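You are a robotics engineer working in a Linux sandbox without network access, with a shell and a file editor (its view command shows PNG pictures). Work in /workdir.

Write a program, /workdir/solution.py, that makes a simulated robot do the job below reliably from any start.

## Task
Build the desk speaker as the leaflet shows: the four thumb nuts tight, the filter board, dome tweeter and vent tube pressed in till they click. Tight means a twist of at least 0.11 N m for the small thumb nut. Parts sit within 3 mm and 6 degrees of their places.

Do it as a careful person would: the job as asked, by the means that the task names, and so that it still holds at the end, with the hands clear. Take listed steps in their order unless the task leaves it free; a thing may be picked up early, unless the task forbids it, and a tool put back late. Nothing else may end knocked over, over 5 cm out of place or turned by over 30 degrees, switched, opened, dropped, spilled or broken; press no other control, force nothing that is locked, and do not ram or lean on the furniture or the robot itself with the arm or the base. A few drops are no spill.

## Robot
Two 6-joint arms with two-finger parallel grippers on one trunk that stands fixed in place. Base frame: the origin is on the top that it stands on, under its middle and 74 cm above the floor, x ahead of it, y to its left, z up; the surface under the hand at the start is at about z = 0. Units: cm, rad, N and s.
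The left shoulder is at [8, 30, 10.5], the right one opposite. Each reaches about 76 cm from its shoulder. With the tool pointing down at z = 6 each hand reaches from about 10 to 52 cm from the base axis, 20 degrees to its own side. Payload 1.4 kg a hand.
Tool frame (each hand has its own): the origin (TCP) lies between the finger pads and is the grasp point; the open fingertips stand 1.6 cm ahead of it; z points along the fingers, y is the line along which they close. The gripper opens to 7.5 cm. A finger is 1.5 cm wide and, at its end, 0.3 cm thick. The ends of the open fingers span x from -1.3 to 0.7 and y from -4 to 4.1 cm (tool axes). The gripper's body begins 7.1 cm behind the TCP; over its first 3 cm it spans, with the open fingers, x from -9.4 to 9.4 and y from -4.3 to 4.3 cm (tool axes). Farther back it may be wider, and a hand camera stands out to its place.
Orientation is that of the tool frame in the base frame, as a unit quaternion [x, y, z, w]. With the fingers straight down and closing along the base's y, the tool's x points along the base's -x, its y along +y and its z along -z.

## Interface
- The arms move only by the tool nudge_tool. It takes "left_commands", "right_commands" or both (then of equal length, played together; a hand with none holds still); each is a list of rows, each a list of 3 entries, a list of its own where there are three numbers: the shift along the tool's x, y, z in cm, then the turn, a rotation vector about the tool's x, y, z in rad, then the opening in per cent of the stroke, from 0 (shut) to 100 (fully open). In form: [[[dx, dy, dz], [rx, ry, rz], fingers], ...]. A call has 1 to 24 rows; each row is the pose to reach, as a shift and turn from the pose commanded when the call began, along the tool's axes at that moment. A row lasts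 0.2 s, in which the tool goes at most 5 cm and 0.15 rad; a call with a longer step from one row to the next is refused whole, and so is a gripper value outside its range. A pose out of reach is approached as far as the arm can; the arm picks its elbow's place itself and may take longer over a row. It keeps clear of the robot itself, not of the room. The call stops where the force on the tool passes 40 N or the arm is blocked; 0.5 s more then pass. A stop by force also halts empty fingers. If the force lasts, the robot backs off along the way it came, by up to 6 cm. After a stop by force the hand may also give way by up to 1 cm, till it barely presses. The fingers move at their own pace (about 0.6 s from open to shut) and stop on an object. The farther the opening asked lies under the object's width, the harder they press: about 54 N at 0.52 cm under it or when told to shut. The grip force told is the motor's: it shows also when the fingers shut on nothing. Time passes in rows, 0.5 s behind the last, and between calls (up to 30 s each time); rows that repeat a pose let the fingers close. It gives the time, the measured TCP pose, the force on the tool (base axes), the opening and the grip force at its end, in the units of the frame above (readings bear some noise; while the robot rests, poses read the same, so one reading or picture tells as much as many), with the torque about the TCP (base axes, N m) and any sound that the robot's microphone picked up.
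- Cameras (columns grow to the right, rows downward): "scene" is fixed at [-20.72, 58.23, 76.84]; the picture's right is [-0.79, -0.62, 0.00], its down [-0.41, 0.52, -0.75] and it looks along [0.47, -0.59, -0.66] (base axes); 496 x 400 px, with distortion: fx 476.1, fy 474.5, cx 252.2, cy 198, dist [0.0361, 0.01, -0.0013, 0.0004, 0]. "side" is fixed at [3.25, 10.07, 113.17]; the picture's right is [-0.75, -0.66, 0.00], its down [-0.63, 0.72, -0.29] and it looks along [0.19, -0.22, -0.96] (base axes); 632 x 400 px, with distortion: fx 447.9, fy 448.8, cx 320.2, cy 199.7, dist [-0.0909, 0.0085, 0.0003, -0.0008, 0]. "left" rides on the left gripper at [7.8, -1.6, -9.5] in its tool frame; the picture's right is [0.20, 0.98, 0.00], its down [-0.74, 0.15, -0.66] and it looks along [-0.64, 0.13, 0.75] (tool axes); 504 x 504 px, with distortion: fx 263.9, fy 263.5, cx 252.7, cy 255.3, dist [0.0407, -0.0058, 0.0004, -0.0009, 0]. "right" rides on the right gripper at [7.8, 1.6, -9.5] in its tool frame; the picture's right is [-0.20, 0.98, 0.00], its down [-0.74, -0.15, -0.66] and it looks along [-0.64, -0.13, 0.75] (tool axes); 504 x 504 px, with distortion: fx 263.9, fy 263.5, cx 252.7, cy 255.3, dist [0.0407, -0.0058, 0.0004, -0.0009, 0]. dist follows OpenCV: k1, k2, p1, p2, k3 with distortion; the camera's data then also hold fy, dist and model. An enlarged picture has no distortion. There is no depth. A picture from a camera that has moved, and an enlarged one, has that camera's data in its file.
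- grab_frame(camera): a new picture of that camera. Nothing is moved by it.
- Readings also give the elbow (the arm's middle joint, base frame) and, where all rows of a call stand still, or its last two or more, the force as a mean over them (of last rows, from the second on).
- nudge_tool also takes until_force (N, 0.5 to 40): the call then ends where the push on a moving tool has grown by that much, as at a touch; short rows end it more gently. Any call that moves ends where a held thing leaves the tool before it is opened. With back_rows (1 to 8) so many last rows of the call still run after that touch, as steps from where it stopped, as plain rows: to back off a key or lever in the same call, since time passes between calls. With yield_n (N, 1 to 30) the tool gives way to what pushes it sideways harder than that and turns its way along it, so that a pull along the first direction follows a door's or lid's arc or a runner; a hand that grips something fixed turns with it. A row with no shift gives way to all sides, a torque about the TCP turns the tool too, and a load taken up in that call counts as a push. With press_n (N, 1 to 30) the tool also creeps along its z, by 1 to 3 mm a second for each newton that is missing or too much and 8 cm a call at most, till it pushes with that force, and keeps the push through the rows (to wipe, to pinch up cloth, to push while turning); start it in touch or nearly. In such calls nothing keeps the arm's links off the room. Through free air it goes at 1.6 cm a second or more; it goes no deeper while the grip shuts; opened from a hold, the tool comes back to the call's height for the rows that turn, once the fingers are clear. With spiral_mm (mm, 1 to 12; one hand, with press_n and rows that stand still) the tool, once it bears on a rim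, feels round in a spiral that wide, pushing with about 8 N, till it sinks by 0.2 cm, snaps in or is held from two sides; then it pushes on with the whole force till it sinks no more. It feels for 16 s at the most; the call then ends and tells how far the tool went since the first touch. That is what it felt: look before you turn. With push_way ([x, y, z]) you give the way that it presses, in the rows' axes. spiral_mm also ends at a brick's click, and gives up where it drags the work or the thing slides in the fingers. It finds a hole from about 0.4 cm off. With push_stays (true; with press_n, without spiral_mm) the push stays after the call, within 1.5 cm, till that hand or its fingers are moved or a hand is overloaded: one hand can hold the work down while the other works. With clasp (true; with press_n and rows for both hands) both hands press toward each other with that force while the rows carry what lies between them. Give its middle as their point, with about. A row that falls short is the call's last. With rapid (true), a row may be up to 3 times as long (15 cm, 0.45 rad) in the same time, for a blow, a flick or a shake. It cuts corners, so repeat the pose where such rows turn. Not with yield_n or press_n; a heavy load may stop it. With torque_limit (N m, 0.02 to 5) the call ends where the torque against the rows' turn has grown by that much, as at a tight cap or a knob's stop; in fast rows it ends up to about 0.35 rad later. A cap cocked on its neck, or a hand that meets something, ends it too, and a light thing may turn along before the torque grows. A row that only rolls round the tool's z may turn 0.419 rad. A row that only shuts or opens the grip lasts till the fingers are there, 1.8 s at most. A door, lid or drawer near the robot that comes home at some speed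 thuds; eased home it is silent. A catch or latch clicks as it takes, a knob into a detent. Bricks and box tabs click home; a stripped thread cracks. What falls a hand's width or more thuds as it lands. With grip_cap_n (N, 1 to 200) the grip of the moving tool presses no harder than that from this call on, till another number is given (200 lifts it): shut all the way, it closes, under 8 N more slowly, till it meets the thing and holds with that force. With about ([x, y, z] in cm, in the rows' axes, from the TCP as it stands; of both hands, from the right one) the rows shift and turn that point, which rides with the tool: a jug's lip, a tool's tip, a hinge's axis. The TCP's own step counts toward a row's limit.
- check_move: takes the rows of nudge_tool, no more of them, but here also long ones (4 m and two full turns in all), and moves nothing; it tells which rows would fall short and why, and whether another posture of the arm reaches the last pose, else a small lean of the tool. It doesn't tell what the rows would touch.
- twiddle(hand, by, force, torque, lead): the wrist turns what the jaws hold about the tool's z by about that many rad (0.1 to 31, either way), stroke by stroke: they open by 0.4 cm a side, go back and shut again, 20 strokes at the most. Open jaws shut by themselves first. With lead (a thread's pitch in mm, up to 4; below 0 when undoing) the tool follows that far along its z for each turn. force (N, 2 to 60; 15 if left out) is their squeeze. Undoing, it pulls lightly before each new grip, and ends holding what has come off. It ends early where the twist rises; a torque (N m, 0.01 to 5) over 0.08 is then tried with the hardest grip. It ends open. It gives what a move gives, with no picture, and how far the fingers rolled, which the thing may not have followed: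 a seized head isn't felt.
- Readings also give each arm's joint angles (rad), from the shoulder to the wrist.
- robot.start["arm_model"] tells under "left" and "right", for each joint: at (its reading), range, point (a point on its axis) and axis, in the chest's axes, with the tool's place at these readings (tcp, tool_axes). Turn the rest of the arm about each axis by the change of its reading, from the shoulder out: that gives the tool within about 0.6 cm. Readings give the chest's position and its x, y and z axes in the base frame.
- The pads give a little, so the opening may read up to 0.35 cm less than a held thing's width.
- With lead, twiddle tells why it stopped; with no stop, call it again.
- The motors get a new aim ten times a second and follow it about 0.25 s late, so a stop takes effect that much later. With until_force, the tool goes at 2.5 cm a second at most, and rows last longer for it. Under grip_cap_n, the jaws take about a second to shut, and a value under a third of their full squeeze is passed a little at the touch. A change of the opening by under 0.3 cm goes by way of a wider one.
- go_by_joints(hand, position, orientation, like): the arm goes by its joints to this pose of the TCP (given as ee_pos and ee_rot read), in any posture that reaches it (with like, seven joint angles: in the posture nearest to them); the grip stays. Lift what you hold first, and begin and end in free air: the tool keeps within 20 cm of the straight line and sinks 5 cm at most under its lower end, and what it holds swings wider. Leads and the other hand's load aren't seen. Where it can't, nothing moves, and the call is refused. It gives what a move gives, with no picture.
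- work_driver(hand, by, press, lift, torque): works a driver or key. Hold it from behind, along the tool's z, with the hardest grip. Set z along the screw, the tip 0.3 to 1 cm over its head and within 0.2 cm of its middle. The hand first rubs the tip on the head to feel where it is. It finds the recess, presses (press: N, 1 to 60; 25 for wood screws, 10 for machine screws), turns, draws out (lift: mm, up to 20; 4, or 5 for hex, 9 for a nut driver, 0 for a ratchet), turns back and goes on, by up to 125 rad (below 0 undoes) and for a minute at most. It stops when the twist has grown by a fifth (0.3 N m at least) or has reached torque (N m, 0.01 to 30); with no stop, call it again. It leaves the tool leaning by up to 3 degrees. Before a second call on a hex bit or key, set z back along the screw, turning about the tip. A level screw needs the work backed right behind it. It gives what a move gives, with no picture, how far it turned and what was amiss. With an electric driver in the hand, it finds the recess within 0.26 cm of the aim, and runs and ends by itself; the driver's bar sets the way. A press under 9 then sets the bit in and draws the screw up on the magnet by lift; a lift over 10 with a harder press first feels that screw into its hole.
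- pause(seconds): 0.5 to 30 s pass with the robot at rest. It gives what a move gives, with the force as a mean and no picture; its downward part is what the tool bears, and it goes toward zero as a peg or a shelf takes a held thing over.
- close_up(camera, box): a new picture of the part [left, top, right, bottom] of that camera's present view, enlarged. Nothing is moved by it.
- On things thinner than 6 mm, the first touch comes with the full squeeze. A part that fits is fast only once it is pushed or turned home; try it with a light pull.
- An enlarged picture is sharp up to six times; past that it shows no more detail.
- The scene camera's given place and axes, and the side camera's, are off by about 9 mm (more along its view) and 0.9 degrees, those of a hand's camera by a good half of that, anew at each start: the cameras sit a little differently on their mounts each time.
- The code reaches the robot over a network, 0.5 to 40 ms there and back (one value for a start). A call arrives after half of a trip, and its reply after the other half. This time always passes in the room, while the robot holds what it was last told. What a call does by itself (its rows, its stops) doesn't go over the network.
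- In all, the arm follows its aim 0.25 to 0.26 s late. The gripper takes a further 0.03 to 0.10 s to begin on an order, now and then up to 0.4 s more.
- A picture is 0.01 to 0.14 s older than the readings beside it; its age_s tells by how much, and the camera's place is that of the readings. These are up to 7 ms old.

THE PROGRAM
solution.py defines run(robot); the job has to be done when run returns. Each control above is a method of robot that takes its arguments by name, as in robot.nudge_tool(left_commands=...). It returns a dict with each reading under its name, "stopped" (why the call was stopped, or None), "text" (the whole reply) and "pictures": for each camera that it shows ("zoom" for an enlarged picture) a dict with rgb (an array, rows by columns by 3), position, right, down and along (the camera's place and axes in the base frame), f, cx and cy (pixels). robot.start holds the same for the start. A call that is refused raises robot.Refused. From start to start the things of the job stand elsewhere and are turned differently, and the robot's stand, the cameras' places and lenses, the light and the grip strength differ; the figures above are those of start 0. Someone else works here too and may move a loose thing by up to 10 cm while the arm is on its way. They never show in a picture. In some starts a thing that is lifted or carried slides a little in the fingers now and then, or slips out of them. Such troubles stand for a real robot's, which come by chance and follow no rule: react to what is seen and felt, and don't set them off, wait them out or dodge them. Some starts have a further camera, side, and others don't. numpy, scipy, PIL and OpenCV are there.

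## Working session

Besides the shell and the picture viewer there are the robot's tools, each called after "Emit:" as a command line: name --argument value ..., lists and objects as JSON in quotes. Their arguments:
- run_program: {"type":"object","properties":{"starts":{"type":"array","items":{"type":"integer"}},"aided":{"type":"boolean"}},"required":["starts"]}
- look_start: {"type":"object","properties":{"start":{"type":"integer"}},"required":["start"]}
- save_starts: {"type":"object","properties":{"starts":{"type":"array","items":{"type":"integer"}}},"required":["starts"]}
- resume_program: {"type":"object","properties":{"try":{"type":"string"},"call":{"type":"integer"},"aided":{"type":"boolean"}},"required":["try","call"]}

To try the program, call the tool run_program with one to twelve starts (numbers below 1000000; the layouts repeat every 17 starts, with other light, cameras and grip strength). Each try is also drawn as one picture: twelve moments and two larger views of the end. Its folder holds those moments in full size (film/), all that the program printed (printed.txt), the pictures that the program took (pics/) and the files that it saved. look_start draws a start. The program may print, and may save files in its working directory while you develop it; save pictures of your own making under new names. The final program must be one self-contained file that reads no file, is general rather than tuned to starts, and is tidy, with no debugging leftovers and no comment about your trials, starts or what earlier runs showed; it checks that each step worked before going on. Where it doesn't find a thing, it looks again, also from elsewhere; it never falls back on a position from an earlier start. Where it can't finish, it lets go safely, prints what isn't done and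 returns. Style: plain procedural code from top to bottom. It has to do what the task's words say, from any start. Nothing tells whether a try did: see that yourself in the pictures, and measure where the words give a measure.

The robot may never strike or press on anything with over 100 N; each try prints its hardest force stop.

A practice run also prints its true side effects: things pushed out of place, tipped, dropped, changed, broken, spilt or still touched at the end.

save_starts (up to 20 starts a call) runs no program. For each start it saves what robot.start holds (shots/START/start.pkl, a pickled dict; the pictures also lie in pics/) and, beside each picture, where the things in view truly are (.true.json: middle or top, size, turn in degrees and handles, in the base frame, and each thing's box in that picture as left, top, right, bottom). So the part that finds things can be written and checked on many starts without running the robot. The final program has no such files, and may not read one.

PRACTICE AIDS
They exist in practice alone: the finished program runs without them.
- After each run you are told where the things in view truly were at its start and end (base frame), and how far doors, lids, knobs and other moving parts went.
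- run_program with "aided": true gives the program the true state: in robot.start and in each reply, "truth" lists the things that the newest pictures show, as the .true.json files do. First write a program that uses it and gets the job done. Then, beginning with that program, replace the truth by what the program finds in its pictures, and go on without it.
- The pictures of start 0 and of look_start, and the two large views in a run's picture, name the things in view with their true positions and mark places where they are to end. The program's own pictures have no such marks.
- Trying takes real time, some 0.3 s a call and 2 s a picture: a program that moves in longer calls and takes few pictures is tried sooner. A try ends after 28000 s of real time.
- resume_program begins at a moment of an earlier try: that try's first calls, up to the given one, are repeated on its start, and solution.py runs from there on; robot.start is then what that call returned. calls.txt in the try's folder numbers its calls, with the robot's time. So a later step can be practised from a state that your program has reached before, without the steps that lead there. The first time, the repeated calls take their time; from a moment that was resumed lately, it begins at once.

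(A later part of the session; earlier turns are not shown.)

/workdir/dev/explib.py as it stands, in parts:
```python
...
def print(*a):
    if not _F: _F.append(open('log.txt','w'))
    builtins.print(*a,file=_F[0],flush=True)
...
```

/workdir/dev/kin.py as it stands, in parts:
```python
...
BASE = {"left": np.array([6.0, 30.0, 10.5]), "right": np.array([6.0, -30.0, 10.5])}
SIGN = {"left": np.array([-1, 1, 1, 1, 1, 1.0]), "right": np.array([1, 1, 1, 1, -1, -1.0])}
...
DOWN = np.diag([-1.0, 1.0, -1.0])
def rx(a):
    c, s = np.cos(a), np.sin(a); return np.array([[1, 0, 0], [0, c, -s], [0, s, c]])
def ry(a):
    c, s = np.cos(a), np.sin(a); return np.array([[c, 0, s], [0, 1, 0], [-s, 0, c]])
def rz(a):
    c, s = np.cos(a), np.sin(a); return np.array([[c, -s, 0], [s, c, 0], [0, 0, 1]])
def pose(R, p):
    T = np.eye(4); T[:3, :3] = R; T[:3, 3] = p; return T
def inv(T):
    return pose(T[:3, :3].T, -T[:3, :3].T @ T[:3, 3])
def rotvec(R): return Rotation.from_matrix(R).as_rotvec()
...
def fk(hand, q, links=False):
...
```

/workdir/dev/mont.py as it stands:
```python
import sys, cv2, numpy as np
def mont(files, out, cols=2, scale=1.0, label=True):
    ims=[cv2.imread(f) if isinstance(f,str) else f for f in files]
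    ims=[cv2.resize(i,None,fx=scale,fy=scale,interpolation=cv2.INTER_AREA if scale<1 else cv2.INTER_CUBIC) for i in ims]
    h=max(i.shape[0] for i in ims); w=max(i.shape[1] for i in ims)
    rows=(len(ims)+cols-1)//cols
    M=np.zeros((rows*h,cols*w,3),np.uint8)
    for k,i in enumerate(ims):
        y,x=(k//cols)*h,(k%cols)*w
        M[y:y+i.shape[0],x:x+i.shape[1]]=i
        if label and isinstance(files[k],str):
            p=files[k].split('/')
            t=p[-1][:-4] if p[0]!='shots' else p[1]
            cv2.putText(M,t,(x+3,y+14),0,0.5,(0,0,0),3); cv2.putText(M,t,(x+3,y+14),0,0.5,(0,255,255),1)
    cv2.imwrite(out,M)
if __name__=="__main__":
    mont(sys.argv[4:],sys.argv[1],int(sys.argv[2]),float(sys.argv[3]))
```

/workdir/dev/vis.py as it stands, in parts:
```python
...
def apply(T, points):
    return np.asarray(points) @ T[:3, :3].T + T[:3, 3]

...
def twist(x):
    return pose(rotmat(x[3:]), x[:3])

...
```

```bash
cd /workdir; cat > /tmp/k2.py <<'E'
import sys,time; sys.path.insert(0,'dev'); exec(open('dev/all.py').read())
from scipy.optimize import least_squares
O=[o for o in pickle.load(open('dev/cal.pkl','rb')) if o['s']>0.5]
def torques(h,q):
    T,P,A=fk(h,q,True)
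    pts=[(P[1]+P[2])/2,(P[2]+P[3])/2,(P[3]+P[4])/2,apply(T,[-4.4,0,-12])]; ms=[1.4,1.0,.6,.9]; first=[1,2,3,5]
    return np.array([sum(np.cross(p-P[j],[0,0,-9.8*m])@A[j] for p,m,f in zip(pts,ms,first) if f>=j)/100 for j in range(6)])
for st in (3,20,37):
  for h in ('left','right'):
    L=[o for o in O if o['st']==st and o['hand']==h]
    tq=np.array([torques(h,o['q']) for o in L]); Q=np.array([o['q'] for o in L])
    for mode in ('none','off','off+comp','off+comp+gain'):
        def res(x,raw=False):
            W=pose(rz(np.radians(78)+x[2]),[16+x[0],-3.7+x[1],0]); R=[]
            for o,t in zip(L,tq):
                q=o['q'].copy()
                if 'off' in mode: q=q+x[9:15]
                if 'comp' in mode: q=q+x[15:21]*t
                if 'gain' in mode: q=q+x[21:27]*(o['q']-Q.mean(0))
                pred=fk(h,q); meas=W@inv(o['T'])@inv(o['M']@twist(x[3:9]))
                R.append(np.r_[meas[:3,3]-pred[:3,3],np.degrees(rotvec(meas[:3,:3]@pred[:3,:3].T))])
            R=np.array(R)
            if raw: return R
            return np.r_[(R/[.1,.1,.1,.3,.3,.3]).ravel(),x[:3]/[.05,.05,.006],x[3:9]/[.1,.1,.2,.006,.006,.006],x[9:15]/.1,x[15:21]/.1,x[21:27]/.05]
        x=least_squares(res,np.zeros(27),loss='soft_l1').x; R=res(x,True)
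        print(st,h,len(L),mode,'rms',np.sqrt((R**2).mean(0)).round(2),'off',np.degrees(x[9:15]).round(1),'comp',np.degrees(x[15:21]).round(2) if 'comp' in mode else '','gain',x[21:27] if 'gain' in mode else '')
E
python3 /tmp/k2.py
```

```text
3 left 28 none rms [0.21 0.09 0.21 0.93 0.54 0.41] off [0. 0. 0. 0. 0. 0.] comp  gain 
3 left 28 off rms [0.1  0.07 0.09 0.15 0.22 0.22] off [-1.4  0.6  0.1  1.5 -1.   2.6] comp  gain 
3 left 28 off+comp rms [0.08 0.06 0.08 0.14 0.17 0.22] off [-1.4  0.2 -3.6  1.5 -1.1  2.6] comp [0.   0.06 0.69 0.36 0.95 0.  ] gain 
3 left 28 off+comp+gain rms [0.07 0.05 0.07 0.14 0.16 0.21] off [-1.4  0.8 -5.6  1.4 -1.6  2.7] comp [ 0.   -0.09  1.11  0.45  3.92  0.  ] gain [-0.     0.016 -0.01   0.004  0.021  0.   ]
3 right 26 none rms [0.27 0.12 0.26 3.59 0.85 0.6 ] off [0. 0. 0. 0. 0. 0.] comp  gain 
3 right 26 off rms [0.14 0.11 0.15 0.2  0.29 0.18] off [-2.8  1.3 -0.2  3.4  0.4 -4.5] comp  gain 
3 right 26 off+comp rms [0.1  0.08 0.14 0.3  0.19 0.18] off [-2.7  1.4 -3.5  3.3  0.4 -4.4] comp [ 0.   -0.06  0.59  0.98  0.34  0.  ] gain 
3 right 26 off+comp+gain rms [0.09 0.08 0.13 0.31 0.19 0.17] off [-2.7  1.7 -3.7  3.4  0.4 -4.4] comp [-0.   -0.13  0.61  0.97 -0.27 -0.  ] gain [ 0.002  0.013  0.014  0.01  -0.004 -0.001]
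20 left 27 none rms [0.21 0.11 0.21 0.83 0.63 0.52] off [0. 0. 0. 0. 0. 0.] comp  gain 
20 left 27 off rms [0.11 0.09 0.11 0.27 0.31 0.41] off [-1.4  0.4  0.2  1.4 -1.   2.3] comp  gain 
20 left 27 off+comp rms [0.09 0.08 0.1  0.22 0.28 0.41] off [-1.6 -0.3 -4.   1.7 -1.3  2.3] comp [0.   0.1  0.78 0.29 2.16 0.  ] gain 
20 left 27 off+comp+gain rms [0.09 0.07 0.09 0.22 0.26 0.36] off [-1.5  1.3 -6.9  1.6 -1.5  2.3] comp [ 0.   -0.3   1.35  0.25  3.23  0.  ] gain [ 0.     0.049 -0.008  0.003  0.009 -0.004]
20 right 29 none rms [0.29 0.12 0.27 3.56 0.82 0.59] off [0. 0. 0. 0. 0. 0.] comp  gain 
20 right 29 off rms [0.14 0.11 0.15 0.27 0.37 0.47] off [-2.9  1.1 -0.1  3.4  0.3 -4.4] comp  gain 
20 right 29 off+comp rms [0.1  0.09 0.14 0.36 0.28 0.47] off [-2.9  1.3 -2.6  3.3  0.3 -4.3] comp [-0.   -0.04  0.41  1.07  0.81  0.  ] gain 
20 right 29 off+comp+gain rms [0.1  0.09 0.14 0.37 0.27 0.41] off [-2.8  1.7 -3.7  3.3  0.2 -4.4] comp [ 0.   -0.18  0.62  1.12  0.91  0.  ] gain [-0.003  0.017  0.001  0.011  0.001 -0.003]
37 left 29 none rms [0.23 0.11 0.3  0.87 0.66 0.38] off [0. 0. 0. 0. 0. 0.] comp  gain 
37 left 29 off rms [0.13 0.1  0.27 0.33 0.39 0.22] off [-1.4  0.7 -0.2  1.6 -1.   2.6] comp  gain 
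37 left 29 off+comp rms [0.11 0.08 0.28 0.28 0.37 0.21] off [-1.6 -0.2 -3.1  1.6 -1.2  2.7] comp [-0.    0.12  0.59  0.39  1.32  0.  ] gain 
37 left 29 off+comp+gain rms [0.11 0.08 0.26 0.27 0.34 0.2 ] off [-1.5  1.6 -6.5  1.6 -1.5  2.7] comp [ 0.   -0.36  1.25  0.34  3.35  0.  ] gain [ 0.002  0.058 -0.012  0.002  0.016 -0.001]
37 right 11 none rms [0.29 0.14 0.27 2.27 0.63 0.75] off [0. 0. 0. 0. 0. 0.] comp  gain 
37 right 11 off rms [0.15 0.12 0.16 0.27 0.26 0.26] off [-2.6  1.7 -0.7  3.2  0.6 -4.1] comp  gain 
37 right 11 off+comp rms [0.11 0.08 0.13 0.37 0.24 0.26] off [-2.4  1.9 -2.9  2.9  0.5 -4.1] comp [ 0.   -0.08  0.44  1.02 -1.28  0.  ] gain 
37 right 11 off+comp+gain rms [0.11 0.08 0.13 0.32 0.22 0.26] off [-2.4  1.2 -4.   2.5  0.5 -3.9] comp [-0.    0.07  0.79  1.16 -0.09  0.  ] gain [ 0.003 -0.02  -0.015  0.006  0.01  -0.001]
```

```bash
cd /workdir; cat > /tmp/k3.py <<'E'
exec(open('/tmp/k2.py').read().split('for st in')[0])
A=pickle.load(open('dev/cal.pkl','rb'))
for a,b in zip(A,A[1:]): b['dq']=np.sign(b['q']-a['q'])
O=[o for o in A if o['s']>.55 and 'dq' in o]
for st in (3,20):
  for h in ('left','right'):
    L=[o for o in O if o['st']==st and o['hand']==h]
    tq=np.array([torques(h,o['q']) for o in L]); W0=pose(rz(np.radians(78)),[16,-3.7,0])
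    E=np.array([np.r_[(W0@inv(o['T'])@inv(o['M']))[:3,3]-fk(h,o['q'])[:3,3],np.degrees(rotvec((W0@inv(o['T'])@inv(o['M']))[:3,:3]@fk(h,o['q'])[:3,:3].T))] for o in L]); print(st,h,'raw',E.mean(0),E.std(0), 'tq',tq.mean(0).round(2),tq.std(0).round(2))
    for mode in ('off','off+comp','off+comp+back','off+comp+sign','off+comp+geo'):
        def res(x,raw=False):
            W=pose(rz(np.radians(78)+x[2]),[16+x[0],-3.7+x[1],0]); R=[]
            for o,t in zip(L,tq):
                q=o['q']+x[9:15]
                if 'comp' in mode: q=q+x[15:21]*t
                if 'back' in mode: q=q+x[21:27]*o['dq']
                if 'sign' in mode: q=q+x[21:27]*np.tanh(t/.05)
                pred=fk(h,q)
                if 'geo' in mode: pred=twist(x[21:27]*[10,10,10,1,1,1])@pred
                meas=W@inv(o['T'])@inv(o['M']@twist(x[3:9]))
                R.append(np.r_[meas[:3,3]-pred[:3,3],np.degrees(rotvec(meas[:3,:3]@pred[:3,:3].T))])
            R=np.array(R)
            if raw: return R
            return np.r_[(R/[.07,.07,.07,.2,.2,.2]).ravel(),x[:3]/[.05,.05,.006],x[3:9]/[.1,.1,.2,.006,.006,.006],x[9:15]/.1,x[15:21]/.02,x[21:27]/.03]
        x=least_squares(res,np.zeros(27)).x; R=res(x,True)
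        print('  ',mode,'rms',np.sqrt((R**2).mean(0)).round(2),'off',np.degrees(x[9:15]).round(1),'comp',np.degrees(x[15:21]).round(2) if 'comp' in mode else '',np.degrees(x[21:27]).round(2),x[3:9])
E
python3 /tmp/k3.py
```

```text
3 left raw [ 0.131  0.412 -0.246  1.112  3.009  3.551] [0.262 0.207 0.281 0.555 0.511 0.462] tq [0.   4.07 5.14 0.31 0.15 0.  ] [0.   1.85 0.17 0.22 0.07 0.  ]
   off rms [0.1  0.07 0.09 0.15 0.21 0.23] off [-1.4  0.6  0.1  1.5 -1.   2.5] comp  [0. 0. 0. 0. 0. 0.] [-0.042  0.024  0.114 -0.002 -0.007 -0.004]
   off+comp rms [0.08 0.06 0.08 0.14 0.16 0.22] off [-1.4  0.3 -3.9  1.6 -1.1  2.6] comp [-0.    0.05  0.73  0.32  0.82  0.  ] [0. 0. 0. 0. 0. 0.] [-0.029 -0.039  0.222 -0.002 -0.006 -0.004]
   off+comp+back rms [0.06 0.03 0.07 0.15 0.17 0.18] off [-1.3  0.4 -3.8  1.4 -1.1  2.7] comp [-0.    0.03  0.75  0.3   1.01  0.  ] [-0.13 -0.01 -0.08 -0.02  0.01 -0.  ] [-0.034  0.032  0.146 -0.002 -0.006 -0.004]
   off+comp+sign rms [0.08 0.05 0.07 0.14 0.16 0.22] off [-1.4  0.2 -3.8  1.6 -1.3  2.6] comp [-0.    0.03  0.78  0.28  0.58  0.  ] [-0.    0.17 -0.34  0.07  0.21  0.  ] [-0.029 -0.039  0.23  -0.002 -0.006 -0.004]
   off+comp+geo rms [0.06 0.04 0.03 0.11 0.14 0.15] off [-1.8  0.4 -0.7  1.1 -1.9  3.2] comp [ 0.    0.03  0.18  0.31  0.56 -0.  ] [ 0.77  2.35 -1.9   0.45 -0.91 -0.57] [ 0.02   0.019  0.171 -0.002 -0.004 -0.005]
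3 right raw [ 0.8   -0.972 -0.529 -3.193  0.395  3.425] [0.346 0.256 0.28  1.99  1.361 0.336] tq [ 0.    2.32  5.01  0.3   0.08 -0.  ] [0.   1.89 0.2  0.25 0.11 0.  ]
   off rms [0.15 0.09 0.14 0.25 0.29 0.18] off [-2.7  1.3 -0.2  3.4  0.3 -4.7] comp  [0. 0. 0. 0. 0. 0.] [ 0.14  -0.015  0.024  0.002  0.012  0.001]
   off+comp rms [0.11 0.07 0.12 0.31 0.22 0.18] off [-2.6  1.5 -3.1  3.4  0.2 -4.5] comp [ 0.   -0.07  0.49  0.89  0.45  0.  ] [0. 0. 0. 0. 0. 0.] [ 0.115 -0.08   0.173  0.002  0.009  0.001]
   off+comp+back rms [0.11 0.07 0.12 0.3  0.23 0.17] off [-2.5  1.6 -3.1  3.3  0.2 -4.5] comp [-0.   -0.09  0.5   0.93  0.38 -0.  ] [-0.09  0.05 -0.01  0.   -0.01  0.08] [ 0.117 -0.062  0.172  0.002  0.009  0.001]
   off+comp+sign rms [0.11 0.07 0.12 0.3  0.22 0.19] off [-2.6  1.5 -2.4  3.4  0.2 -4.5] comp [ 0.   -0.08  0.4   0.67 -0.33 -0.  ] [-0.    0.06 -0.21  0.09  0.21  0.  ] [ 0.116 -0.079  0.161  0.004  0.009  0.001]
   off+comp+geo rms [0.06 0.03 0.03 0.1  0.13 0.12] off [-3.2  0.9 -0.   3.  -0.6 -3.6] comp [ 0.    0.04  0.13  0.94  1.75 -0.  ] [ 1.62 -1.69 -1.77 -0.07 -1.4   3.1 ] [-0.005  0.213 -0.032  0.003  0.006  0.005]
20 left raw [ 0.079  0.562 -0.049  1.074  2.859  3.265] [0.213 0.187 0.261 0.465 0.325 0.541] tq [ 0.    3.82  5.17  0.36  0.15 -0.  ] [0.   1.81 0.14 0.19 0.07 0.  ]
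   off rms [0.11 0.09 0.11 0.27 0.31 0.42] off [-1.4  0.4  0.1  1.5 -1.   2.2] comp  [0. 0. 0. 0. 0. 0.] [-0.041  0.135  0.011 -0.002 -0.002  0.001]
   off+comp rms [0.09 0.08 0.1  0.21 0.28 0.42] off [-1.6 -0.3 -3.6  1.7 -1.3  2.3] comp [0.   0.1  0.69 0.21 1.71 0.  ] [0. 0. 0. 0. 0. 0.] [-0.041  0.056  0.117 -0.002 -0.002  0.001]
   off+comp+back rms [0.08 0.05 0.1  0.21 0.26 0.26] off [-1.5 -0.  -3.6  1.4 -1.2  2.3] comp [-0.    0.05  0.73  0.27  1.55 -0.  ] [-0.11 -0.02 -0.08 -0.02 -0.05 -0.34] [-0.036  0.102  0.056 -0.002 -0.002  0.   ]
   off+comp+sign rms [0.09 0.07 0.1  0.22 0.26 0.42] off [-1.6 -0.4 -4.1  1.9 -2.2  2.3] comp [0.   0.06 0.86 0.38 1.24 0.  ] [-0.    0.27 -0.37 -0.29  1.01  0.  ] [-0.037  0.046  0.137 -0.002 -0.001  0.001]
   off+comp+geo rms [0.08 0.06 0.08 0.18 0.26 0.37] off [-2.1 -0.5  0.7  0.6 -2.2  3.1] comp [ 0.    0.1   0.08  0.31  1.28 -0.  ] [ 0.9   2.53 -1.19  0.6  -1.06 -0.82] [ 0.014  0.134  0.045 -0.003  0.001 -0.   ]
20 right raw [ 0.777 -0.97  -0.54  -3.251  0.307  3.295] [0.352 0.256 0.285 1.667 1.095 0.468] tq [0.   2.1  5.05 0.31 0.09 0.  ] [0.   1.86 0.2  0.24 0.11 0.  ]
   off rms [0.14 0.1  0.14 0.31 0.36 0.49] off [-2.7  1.2 -0.2  3.4  0.3 -4.5] comp  [0. 0. 0. 0. 0. 0.] [ 0.147 -0.065  0.054 -0.003  0.01  -0.001]
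   off+comp rms [0.11 0.09 0.13 0.36 0.3  0.48] off [-2.6  1.3 -2.5  3.5  0.2 -4.4] comp [-0.   -0.05  0.36  0.89  0.85  0.  ] [0. 0. 0. 0. 0. 0.] [ 0.129 -0.152  0.212 -0.002  0.008 -0.002]
   off+comp+back rms [0.11 0.09 0.13 0.38 0.27 0.27] off [-2.6  1.5 -2.5  3.4  0.2 -4.5] comp [ 0.   -0.06  0.37  0.9   0.31  0.  ] [-0.16  0.02 -0.02  0.01 -0.07 -0.3 ] [ 0.128 -0.126  0.175 -0.003  0.008 -0.001]
   off+comp+sign rms [0.11 0.08 0.13 0.35 0.28 0.48] off [-2.6  1.2 -2.1  3.4  0.2 -4.3] comp [-0.   -0.09  0.33  0.78 -0.43 -0.  ] [-0.    0.18 -0.19  0.05  0.32  0.  ] [ 0.13  -0.143  0.199 -0.     0.008 -0.002]
   off+comp+geo rms [0.06 0.04 0.05 0.15 0.22 0.48] off [-3.1  0.5  0.5  2.8 -0.7 -3.4] comp [-0.    0.04  0.05  0.92  1.   -0.  ] [ 1.85 -2.66 -2.68 -0.54 -1.28  3.03] [ 0.014  0.166 -0.042 -0.001  0.003  0.002]
```

```bash
cd /workdir; cat > /tmp/k4.py <<'E'
exec(open('/tmp/k3.py').read().split('for st in (3,20)')[0])
def chain(h,q,ex):
    s=SIGN[h]; T=pose(np.eye(3),BASE[h])
    steps=[(rz(s[0]*q[0]),[0,0,0]),(ry(q[1]),[2,0,0]),(ry(q[2]-np.pi/2),[0,0,26.405]),(ry(q[3]-np.pi/2),[24.5,0,6]),(rx(s[4]*(q[4]-np.pi/2)),[0,0,-7.4]),(rz(s[5]*q[5]),[0,0,0])]
    for k,(R,p) in enumerate(steps): T=T@pose(np.eye(3),p)@twist(ex[k])@pose(R,[0,0,0])
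    return T@pose(DOWN,[-4.4,0,-16.63])
for st in (3,20):
  for h in ('left','right'):
    L=[o for o in O if o['st']==st and o['hand']==h]
    tq=np.array([torques(h,o['q']) for o in L])
    for mode in ('split','baseT','baseR','lens','axes','toolR','toolRT','all'):
        def res(x,raw=False):
            W=pose(rz(np.radians(78)+x[2]),[16+x[0],-3.7+x[1],0]); R=[]
            ex=np.zeros((6,6)); y=x[27:]
            if mode=='baseT': ex[0,:3]=y[:3]*20
            if mode=='baseR': ex[0,3:]=y[:3]
            if mode=='lens': ex[:,:3]=y[:18].reshape(6,3)*10
            if mode=='axes': ex[:,3:]=y[:18].reshape(6,3)
            if mode=='all': ex=y.reshape(6,6)*[10,10,10,1,1,1]
            for o,t in zip(L,tq):
                q=o['q']+x[9:15]+x[15:21]*t+x[21:27]*o['dq']
                pred=chain(h,q,ex)
                if mode=='split': pred[:3,3]=fk(h,q+y[:6])[:3,3]
                if mode=='toolR': pred=pred@twist(np.r_[0,0,0,y[:3]])
                if mode=='toolRT': pred=pred@twist(y[:6]*[20,20,20,1,1,1])
                meas=W@inv(o['T'])@inv(o['M']@twist(x[3:9]))
                R.append(np.r_[meas[:3,3]-pred[:3,3],np.degrees(rotvec(meas[:3,:3]@pred[:3,:3].T))])
            R=np.array(R)
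            if raw: return R
            return np.r_[(R/[.04,.04,.04,.12,.12,.12]).ravel(),x[:3]/[.03,.03,.005],x[3:9]/[.1,.1,.2,.006,.006,.006],x[9:15]/.06,x[15:21]/.01,x[21:27]/.003,y/.03]
        n={'split':6,'baseT':3,'baseR':3,'lens':18,'axes':18,'toolR':3,'toolRT':6,'all':36}[mode]
        r=least_squares(res,np.zeros(27+n),max_nfev=6); x=r.x; R=res(x,True)
        print(st,h,mode,round(r.cost),'rms',np.sqrt((R**2).mean(0)).round(2),'off',np.degrees(x[9:15]).round(1),'comp',np.degrees(x[16:20]).round(2),np.degrees(x[27:]).round(1) if n<10 else '')
E
python3 /tmp/k4.py
```

```text
3 left split 123 rms [0.06 0.03 0.04 0.13 0.15 0.18] off [-1.5  0.3 -1.1  1.1 -1.   2.7] comp [0.02 0.28 0.34 0.94] [-0.2  0.2 -0.2  0.4 -1.  -0.2]
3 left baseT 152 rms [0.05 0.04 0.06 0.16 0.16 0.18] off [-1.5  1.1 -6.2  2.5 -1.1  2.6] comp [-0.02  0.93 -0.17  0.82] [-0.5  0.5 -1.1]
3 left baseR 74 rms [0.03 0.02 0.04 0.11 0.14 0.09] off [-1.4  0.4  0.1  0.9 -1.9  3.2] comp [0.04 0.11 0.36 0.98] [ 0.3 -1.   0.3]
3 left lens 118 rms [0.04 0.04 0.04 0.14 0.15 0.18] off [-1.5  0.9 -2.6  1.8 -1.1  2.6] comp [0.01 0.37 0.11 0.99] 
3 left axes 68 rms [0.03 0.03 0.04 0.11 0.13 0.08] off [-1.6  0.5 -0.2  1.4 -1.3  2.6] comp [0.03 0.14 0.35 0.9 ] 
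3 left toolR 169 rms [0.06 0.03 0.07 0.15 0.17 0.18] off [-1.3  0.4 -3.9  1.4 -1.1  2.9] comp [0.03 0.75 0.3  0.96] [ 0.3 -0.1  0.2]
3 left toolRT 168 rms [0.06 0.03 0.07 0.15 0.17 0.18] off [-1.3  0.4 -3.9  1.4 -1.1  2.1] comp [0.03 0.75 0.3  0.96] [-0.4 -0.3  0.2  0.4 -0.2 -0.5]
3 left all 53 rms [0.03 0.02 0.03 0.1  0.13 0.08] off [-0.8  0.5 -1.3  1.  -1.2  2.7] comp [-0.03  0.28 -0.15  0.2 ] 
3 right split 238 rms [0.07 0.04 0.08 0.25 0.15 0.19] off [-3.   0.6  0.5  2.   0.6 -4.6] comp [-0.    0.23  1.12 -0.34] [-0.2 -0.8 -0.8 -0.4 -1.5  0.1]
3 right baseT 266 rms [0.09 0.06 0.09 0.26 0.22 0.17] off [-0.9  1.  -3.5  4.2  0.3 -4.5] comp [-0.07  0.55  0.43  0.36] [ 3.1  0.9 -1.7]
3 right baseR 199 rms [0.06 0.04 0.07 0.13 0.16 0.09] off [-2.4  1.2 -0.3  2.9 -0.6 -3.6] comp [-0.02  0.07  0.78  0.04] [-0.6 -1.1 -0.6]
3 right lens 142 rms [0.06 0.03 0.04 0.23 0.16 0.19] off [-1.2  0.3 -0.4  3.3  0.5 -4.8] comp [ 0.01  0.22  0.63 -0.11] 
3 right axes 177 rms [0.06 0.04 0.06 0.13 0.14 0.08] off [-2.3  0.3  0.1 -0.1 -0.5 -2.8] comp [-0.    0.1   0.78 -0.37] 
3 right toolR 402 rms [0.11 0.06 0.11 0.3  0.24 0.17] off [-2.6  1.5 -3.1  3.4  0.2 -2.6] comp [-0.09  0.49  0.95  0.44] [-0.3 -0.1 -2. ]
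3 right toolRT 399 rms [0.11 0.06 0.11 0.3  0.25 0.17] off [-2.6  1.5 -3.2  3.4  0.2 -3.7] comp [-0.09  0.49  0.95  0.5 ] [-0.4  0.5  1.  -0.4  0.1 -1. ]
3 right all 57 rms [0.04 0.03 0.03 0.1  0.12 0.06] off [-0.3  0.5  0.1  1.9 -0.5 -3.1] comp [-0.    0.13  0.34  0.28] 
20 left split 255 rms [0.07 0.05 0.09 0.19 0.24 0.27] off [-1.8  0.3 -1.8  1.5 -1.1  2.3] comp [0.03 0.34 0.06 1.51] [ 0.1  0.4 -0.1  0.7 -0.8  0.3]
20 left baseT 293 rms [0.07 0.06 0.09 0.21 0.26 0.27] off [-1.5  0.4 -5.2  2.1 -1.2  2.3] comp [0.02 0.85 0.01 1.28] [-0.3  0.4 -0.7]
20 left baseR 219 rms [0.06 0.05 0.08 0.17 0.23 0.24] off [-1.5 -0.  -0.3  0.9 -1.9  3. ] comp [0.06 0.23 0.21 1.33] [ 0.2 -1.1  0.4]
20 left lens 244 rms [0.06 0.05 0.08 0.18 0.24 0.27] off [-1.5  0.1 -2.3  1.3 -1.1  2.3] comp [0.05 0.49 0.07 1.29] 
20 left axes 212 rms [0.06 0.05 0.08 0.17 0.22 0.23] off [-1.3  0.1 -0.2  1.2 -1.   2.3] comp [0.05 0.2  0.01 1.24] 
20 left toolR 300 rms [0.08 0.05 0.1  0.21 0.26 0.26] off [-1.4 -0.  -3.6  1.4 -1.2  2.4] comp [0.05 0.73 0.27 1.37] [0.  0.1 0.1]
20 left toolRT 298 rms [0.08 0.05 0.1  0.21 0.26 0.26] off [-1.4 -0.  -3.5  1.4 -1.2  1.8] comp [0.05 0.72 0.27 1.35] [-0.5 -0.2  0.   0.1 -0.1 -0.4]
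20 left all 194 rms [0.06 0.04 0.07 0.16 0.23 0.23] off [-0.6  0.  -1.   0.5 -0.9  2.3] comp [ 0.01  0.37 -0.43  0.67] 
20 right split 414 rms [0.07 0.06 0.09 0.33 0.21 0.28] off [-3.1  0.6  0.3  2.1  0.5 -4.6] comp [-0.    0.22  1.1  -0.42] [-0.1 -0.6 -0.7 -0.3 -1.6  0.5]
20 right baseT 492 rms [0.09 0.08 0.12 0.35 0.28 0.27] off [-1.   1.  -2.6  4.1  0.2 -4.5] comp [-0.04  0.37  0.51  0.2 ] [ 3.   0.8 -1.4]
20 right baseR 286 rms [0.06 0.05 0.07 0.18 0.2  0.19] off [-2.5  1.1 -0.5  2.9 -0.7 -3.5] comp [-0.01  0.1   0.77 -0.13] [-0.8 -1.3 -0.6]
20 right lens 318 rms [0.06 0.05 0.07 0.31 0.23 0.28] off [-1.2  0.3  0.1  3.3  0.5 -4.7] comp [ 0.04  0.08  0.87 -0.45] 
20 right axes 260 rms [0.06 0.05 0.06 0.16 0.19 0.19] off [-3.   0.3  0.1  0.  -0.5 -2.9] comp [ 0.    0.1   0.75 -0.59] 
20 right toolR 619 rms [0.1  0.09 0.13 0.39 0.27 0.27] off [-2.7  1.5 -2.6  3.4  0.2 -2.4] comp [-0.06  0.38  0.92  0.38] [-0.2 -0.4 -2.2]
20 right toolRT 617 rms [0.1  0.09 0.13 0.39 0.28 0.27] off [-2.7  1.5 -2.7  3.5  0.2 -3.8] comp [-0.06  0.38  0.93  0.44] [-0.1  0.6  0.9 -0.3 -0.1 -1.1]
20 right all 139 rms [0.05 0.04 0.04 0.13 0.18 0.19] off [-0.2  0.5  0.5  2.1 -0.4 -3. ] comp [0.02 0.01 0.53 0.3 ] 
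```

```bash
cd /workdir && ls -la . dev runs && wc -l dev/*.py && cat dev/kin.py
```

```text
.:
total 40
drwxr-xr-x  7 agent agent 4096 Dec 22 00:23 .
drwxr-xr-x 22 root  root  4096 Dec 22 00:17 ..
drwxr-xr-x  3 agent agent 4096 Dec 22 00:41 dev
drwxr-xr-x  2 agent agent 4096 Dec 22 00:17 pics
drwxr-xr-x 10 agent agent 4096 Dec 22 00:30 runs
drwxr-xr-x 19 agent agent 4096 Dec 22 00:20 shots
-rw-r--r--  1 agent agent 8022 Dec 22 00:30 solution.py
drwxr-xr-x  3 agent agent 4096 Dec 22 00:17 start0

dev:
total 204
drwxr-xr-x 3 agent agent   4096 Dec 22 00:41 .
drwxr-xr-x 7 agent agent   4096 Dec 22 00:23 ..
-rw-r--r-- 1 agent agent   2903 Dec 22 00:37 all.py
-rw-r--r-- 1 agent agent 143843 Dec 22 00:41 cal.pkl
-rw-r--r-- 1 agent agent    716 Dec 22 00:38 data.py
-rw-r--r-- 1 agent agent   1964 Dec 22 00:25 e1.py
-rw-r--r-- 1 agent agent   2021 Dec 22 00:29 e2.py
-rw-r--r-- 1 agent agent   3405 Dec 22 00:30 explib.py
-rw-r--r-- 1 agent agent   2596 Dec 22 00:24 kin.py
-rw-r--r-- 1 agent agent   2905 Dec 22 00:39 mod.py
-rw-r--r-- 1 agent agent    879 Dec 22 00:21 mont.py
drwxr-xr-x 2 agent agent   4096 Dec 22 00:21 v
-rw-r--r-- 1 agent agent  12926 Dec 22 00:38 vis.py

runs:
total 40
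drwxr-xr-x 10 agent agent 4096 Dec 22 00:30 .
drwxr-xr-x  7 agent agent 4096 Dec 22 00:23 ..
drwxr-xr-x  4 agent agent 4096 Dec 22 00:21 002_start0
drwxr-xr-x  4 agent agent 4096 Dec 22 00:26 003_start3
drwxr-xr-x  4 agent agent 4096 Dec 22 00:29 004_start20
drwxr-xr-x  4 agent agent 4096 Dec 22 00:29 004_start3
drwxr-xr-x  4 agent agent 4096 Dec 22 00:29 004_start37
drwxr-xr-x  4 agent agent 4096 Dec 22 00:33 005_start20
drwxr-xr-x  4 agent agent 4096 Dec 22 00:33 005_start3
drwxr-xr-x  4 agent agent 4096 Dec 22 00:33 005_start37
   51 dev/all.py
   17 dev/data.py
   39 dev/e1.py
   43 dev/e2.py
   63 dev/explib.py
   54 dev/kin.py
   36 dev/mod.py
   17 dev/mont.py
  237 dev/vis.py
  557 total
import numpy as np, cv2
from scipy.spatial.transform import Rotation

BASE = {"left": np.array([6.0, 30.0, 10.5]), "right": np.array([6.0, -30.0, 10.5])}
SIGN = {"left": np.array([-1, 1, 1, 1, 1, 1.0]), "right": np.array([1, 1, 1, 1, -1, -1.0])}
LOW = np.array([-2.583, -1.536, 0.035, -1.536, 0.035, -2.059])
HIGH = np.array([3.019, 2.059, 3.054, 1.536, 3.107, 2.059])
DOWN = np.diag([-1.0, 1.0, -1.0])
def rx(a):
    c, s = np.cos(a), np.sin(a); return np.array([[1, 0, 0], [0, c, -s], [0, s, c]])
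def ry(a):
    c, s = np.cos(a), np.sin(a); return np.array([[c, 0, s], [0, 1, 0], [-s, 0, c]])
def rz(a):
    c, s = np.cos(a), np.sin(a); return np.array([[c, -s, 0], [s, c, 0], [0, 0, 1]])
def pose(R, p):
    T = np.eye(4); T[:3, :3] = R; T[:3, 3] = p; return T
def inv(T):
    return pose(T[:3, :3].T, -T[:3, :3].T @ T[:3, 3])
def rotvec(R): return Rotation.from_matrix(R).as_rotvec()
def rotmat(v): return Rotation.from_rotvec(v).as_matrix()
def joints(r, hand):
    return np.delete(np.array(r[hand + "_joint angles"], float), 2)
def fk(hand, q, links=False):
    s = SIGN[hand]
    R1 = rz(s[0] * q[0]); p2 = BASE[hand] + R1 @ [2, 0, 0]
    R2 = R1 @ ry(q[1]); p3 = p2 + R2 @ [0, 0, 26.405]
    R3 = R2 @ ry(q[2] - np.pi / 2); p4 = p3 + R3 @ [24.5, 0, 6.0]
    R4 = R3 @ ry(q[3] - np.pi / 2); p5 = p4 + R4 @ [0, 0, -7.4]
    R5 = R4 @ rx(s[4] * (q[4] - np.pi / 2))
    R6 = R5 @ rz(s[5] * q[5])
    T = pose(R6 @ DOWN, p5 + R6 @ [-4.4, 0, -16.63])
    if links:
        return T, np.array([BASE[hand], p2, p3, p4, p5, p5]), np.array([R1[:, 2] * s[0], R1[:, 1], R1[:, 1], R1[:, 1], R4[:, 0] * s[4], R5[:, 2] * s[5]])
    return T
def ik(hand, T):
    s = SIGN[hand]
    R6 = T[:3, :3] @ DOWN
    w = T[:3, 3] - R6 @ [-4.4, 0, -16.63] - BASE[hand]
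    yaw = np.arctan2(w[1], w[0])
    M = rz(-yaw) @ R6
    side = -np.arcsin(np.clip(M[1, 2], -1, 1))
    pitch = np.arctan2(M[0, 2], M[2, 2])
    roll = np.arctan2(M[1, 0], M[1, 1])
    a = np.hypot(w[0], w[1]) - 2 + 7.4 * np.sin(pitch); b = w[2] + 7.4 * np.cos(pitch)
    l1, l2, d = 26.405, np.hypot(24.5, 6.0), np.hypot(a, b)
    c = (d * d - l1 * l1 - l2 * l2) / (2 * l1 * l2)
    bend = np.arccos(np.clip(c, -1, 1))
    q2 = np.arctan2(a, b) - np.arctan2(l2 * np.sin(bend), l1 + l2 * np.cos(bend))
    q3 = bend + np.arctan2(6.0, 24.5)
    q = np.array([s[0] * yaw, q2, q3, pitch + np.pi - q2 - q3, np.pi / 2 + s[4] * side, s[5] * roll])
    margin = min((q - LOW).min(), (HIGH - q).min(), (1 - abs(c)) * 5)
    return q, margin
def tool(r, hand):
    return pose(Rotation.from_quat(r[hand + "_ee_rot"]).as_matrix(), r[hand + "_ee_pos"])
```

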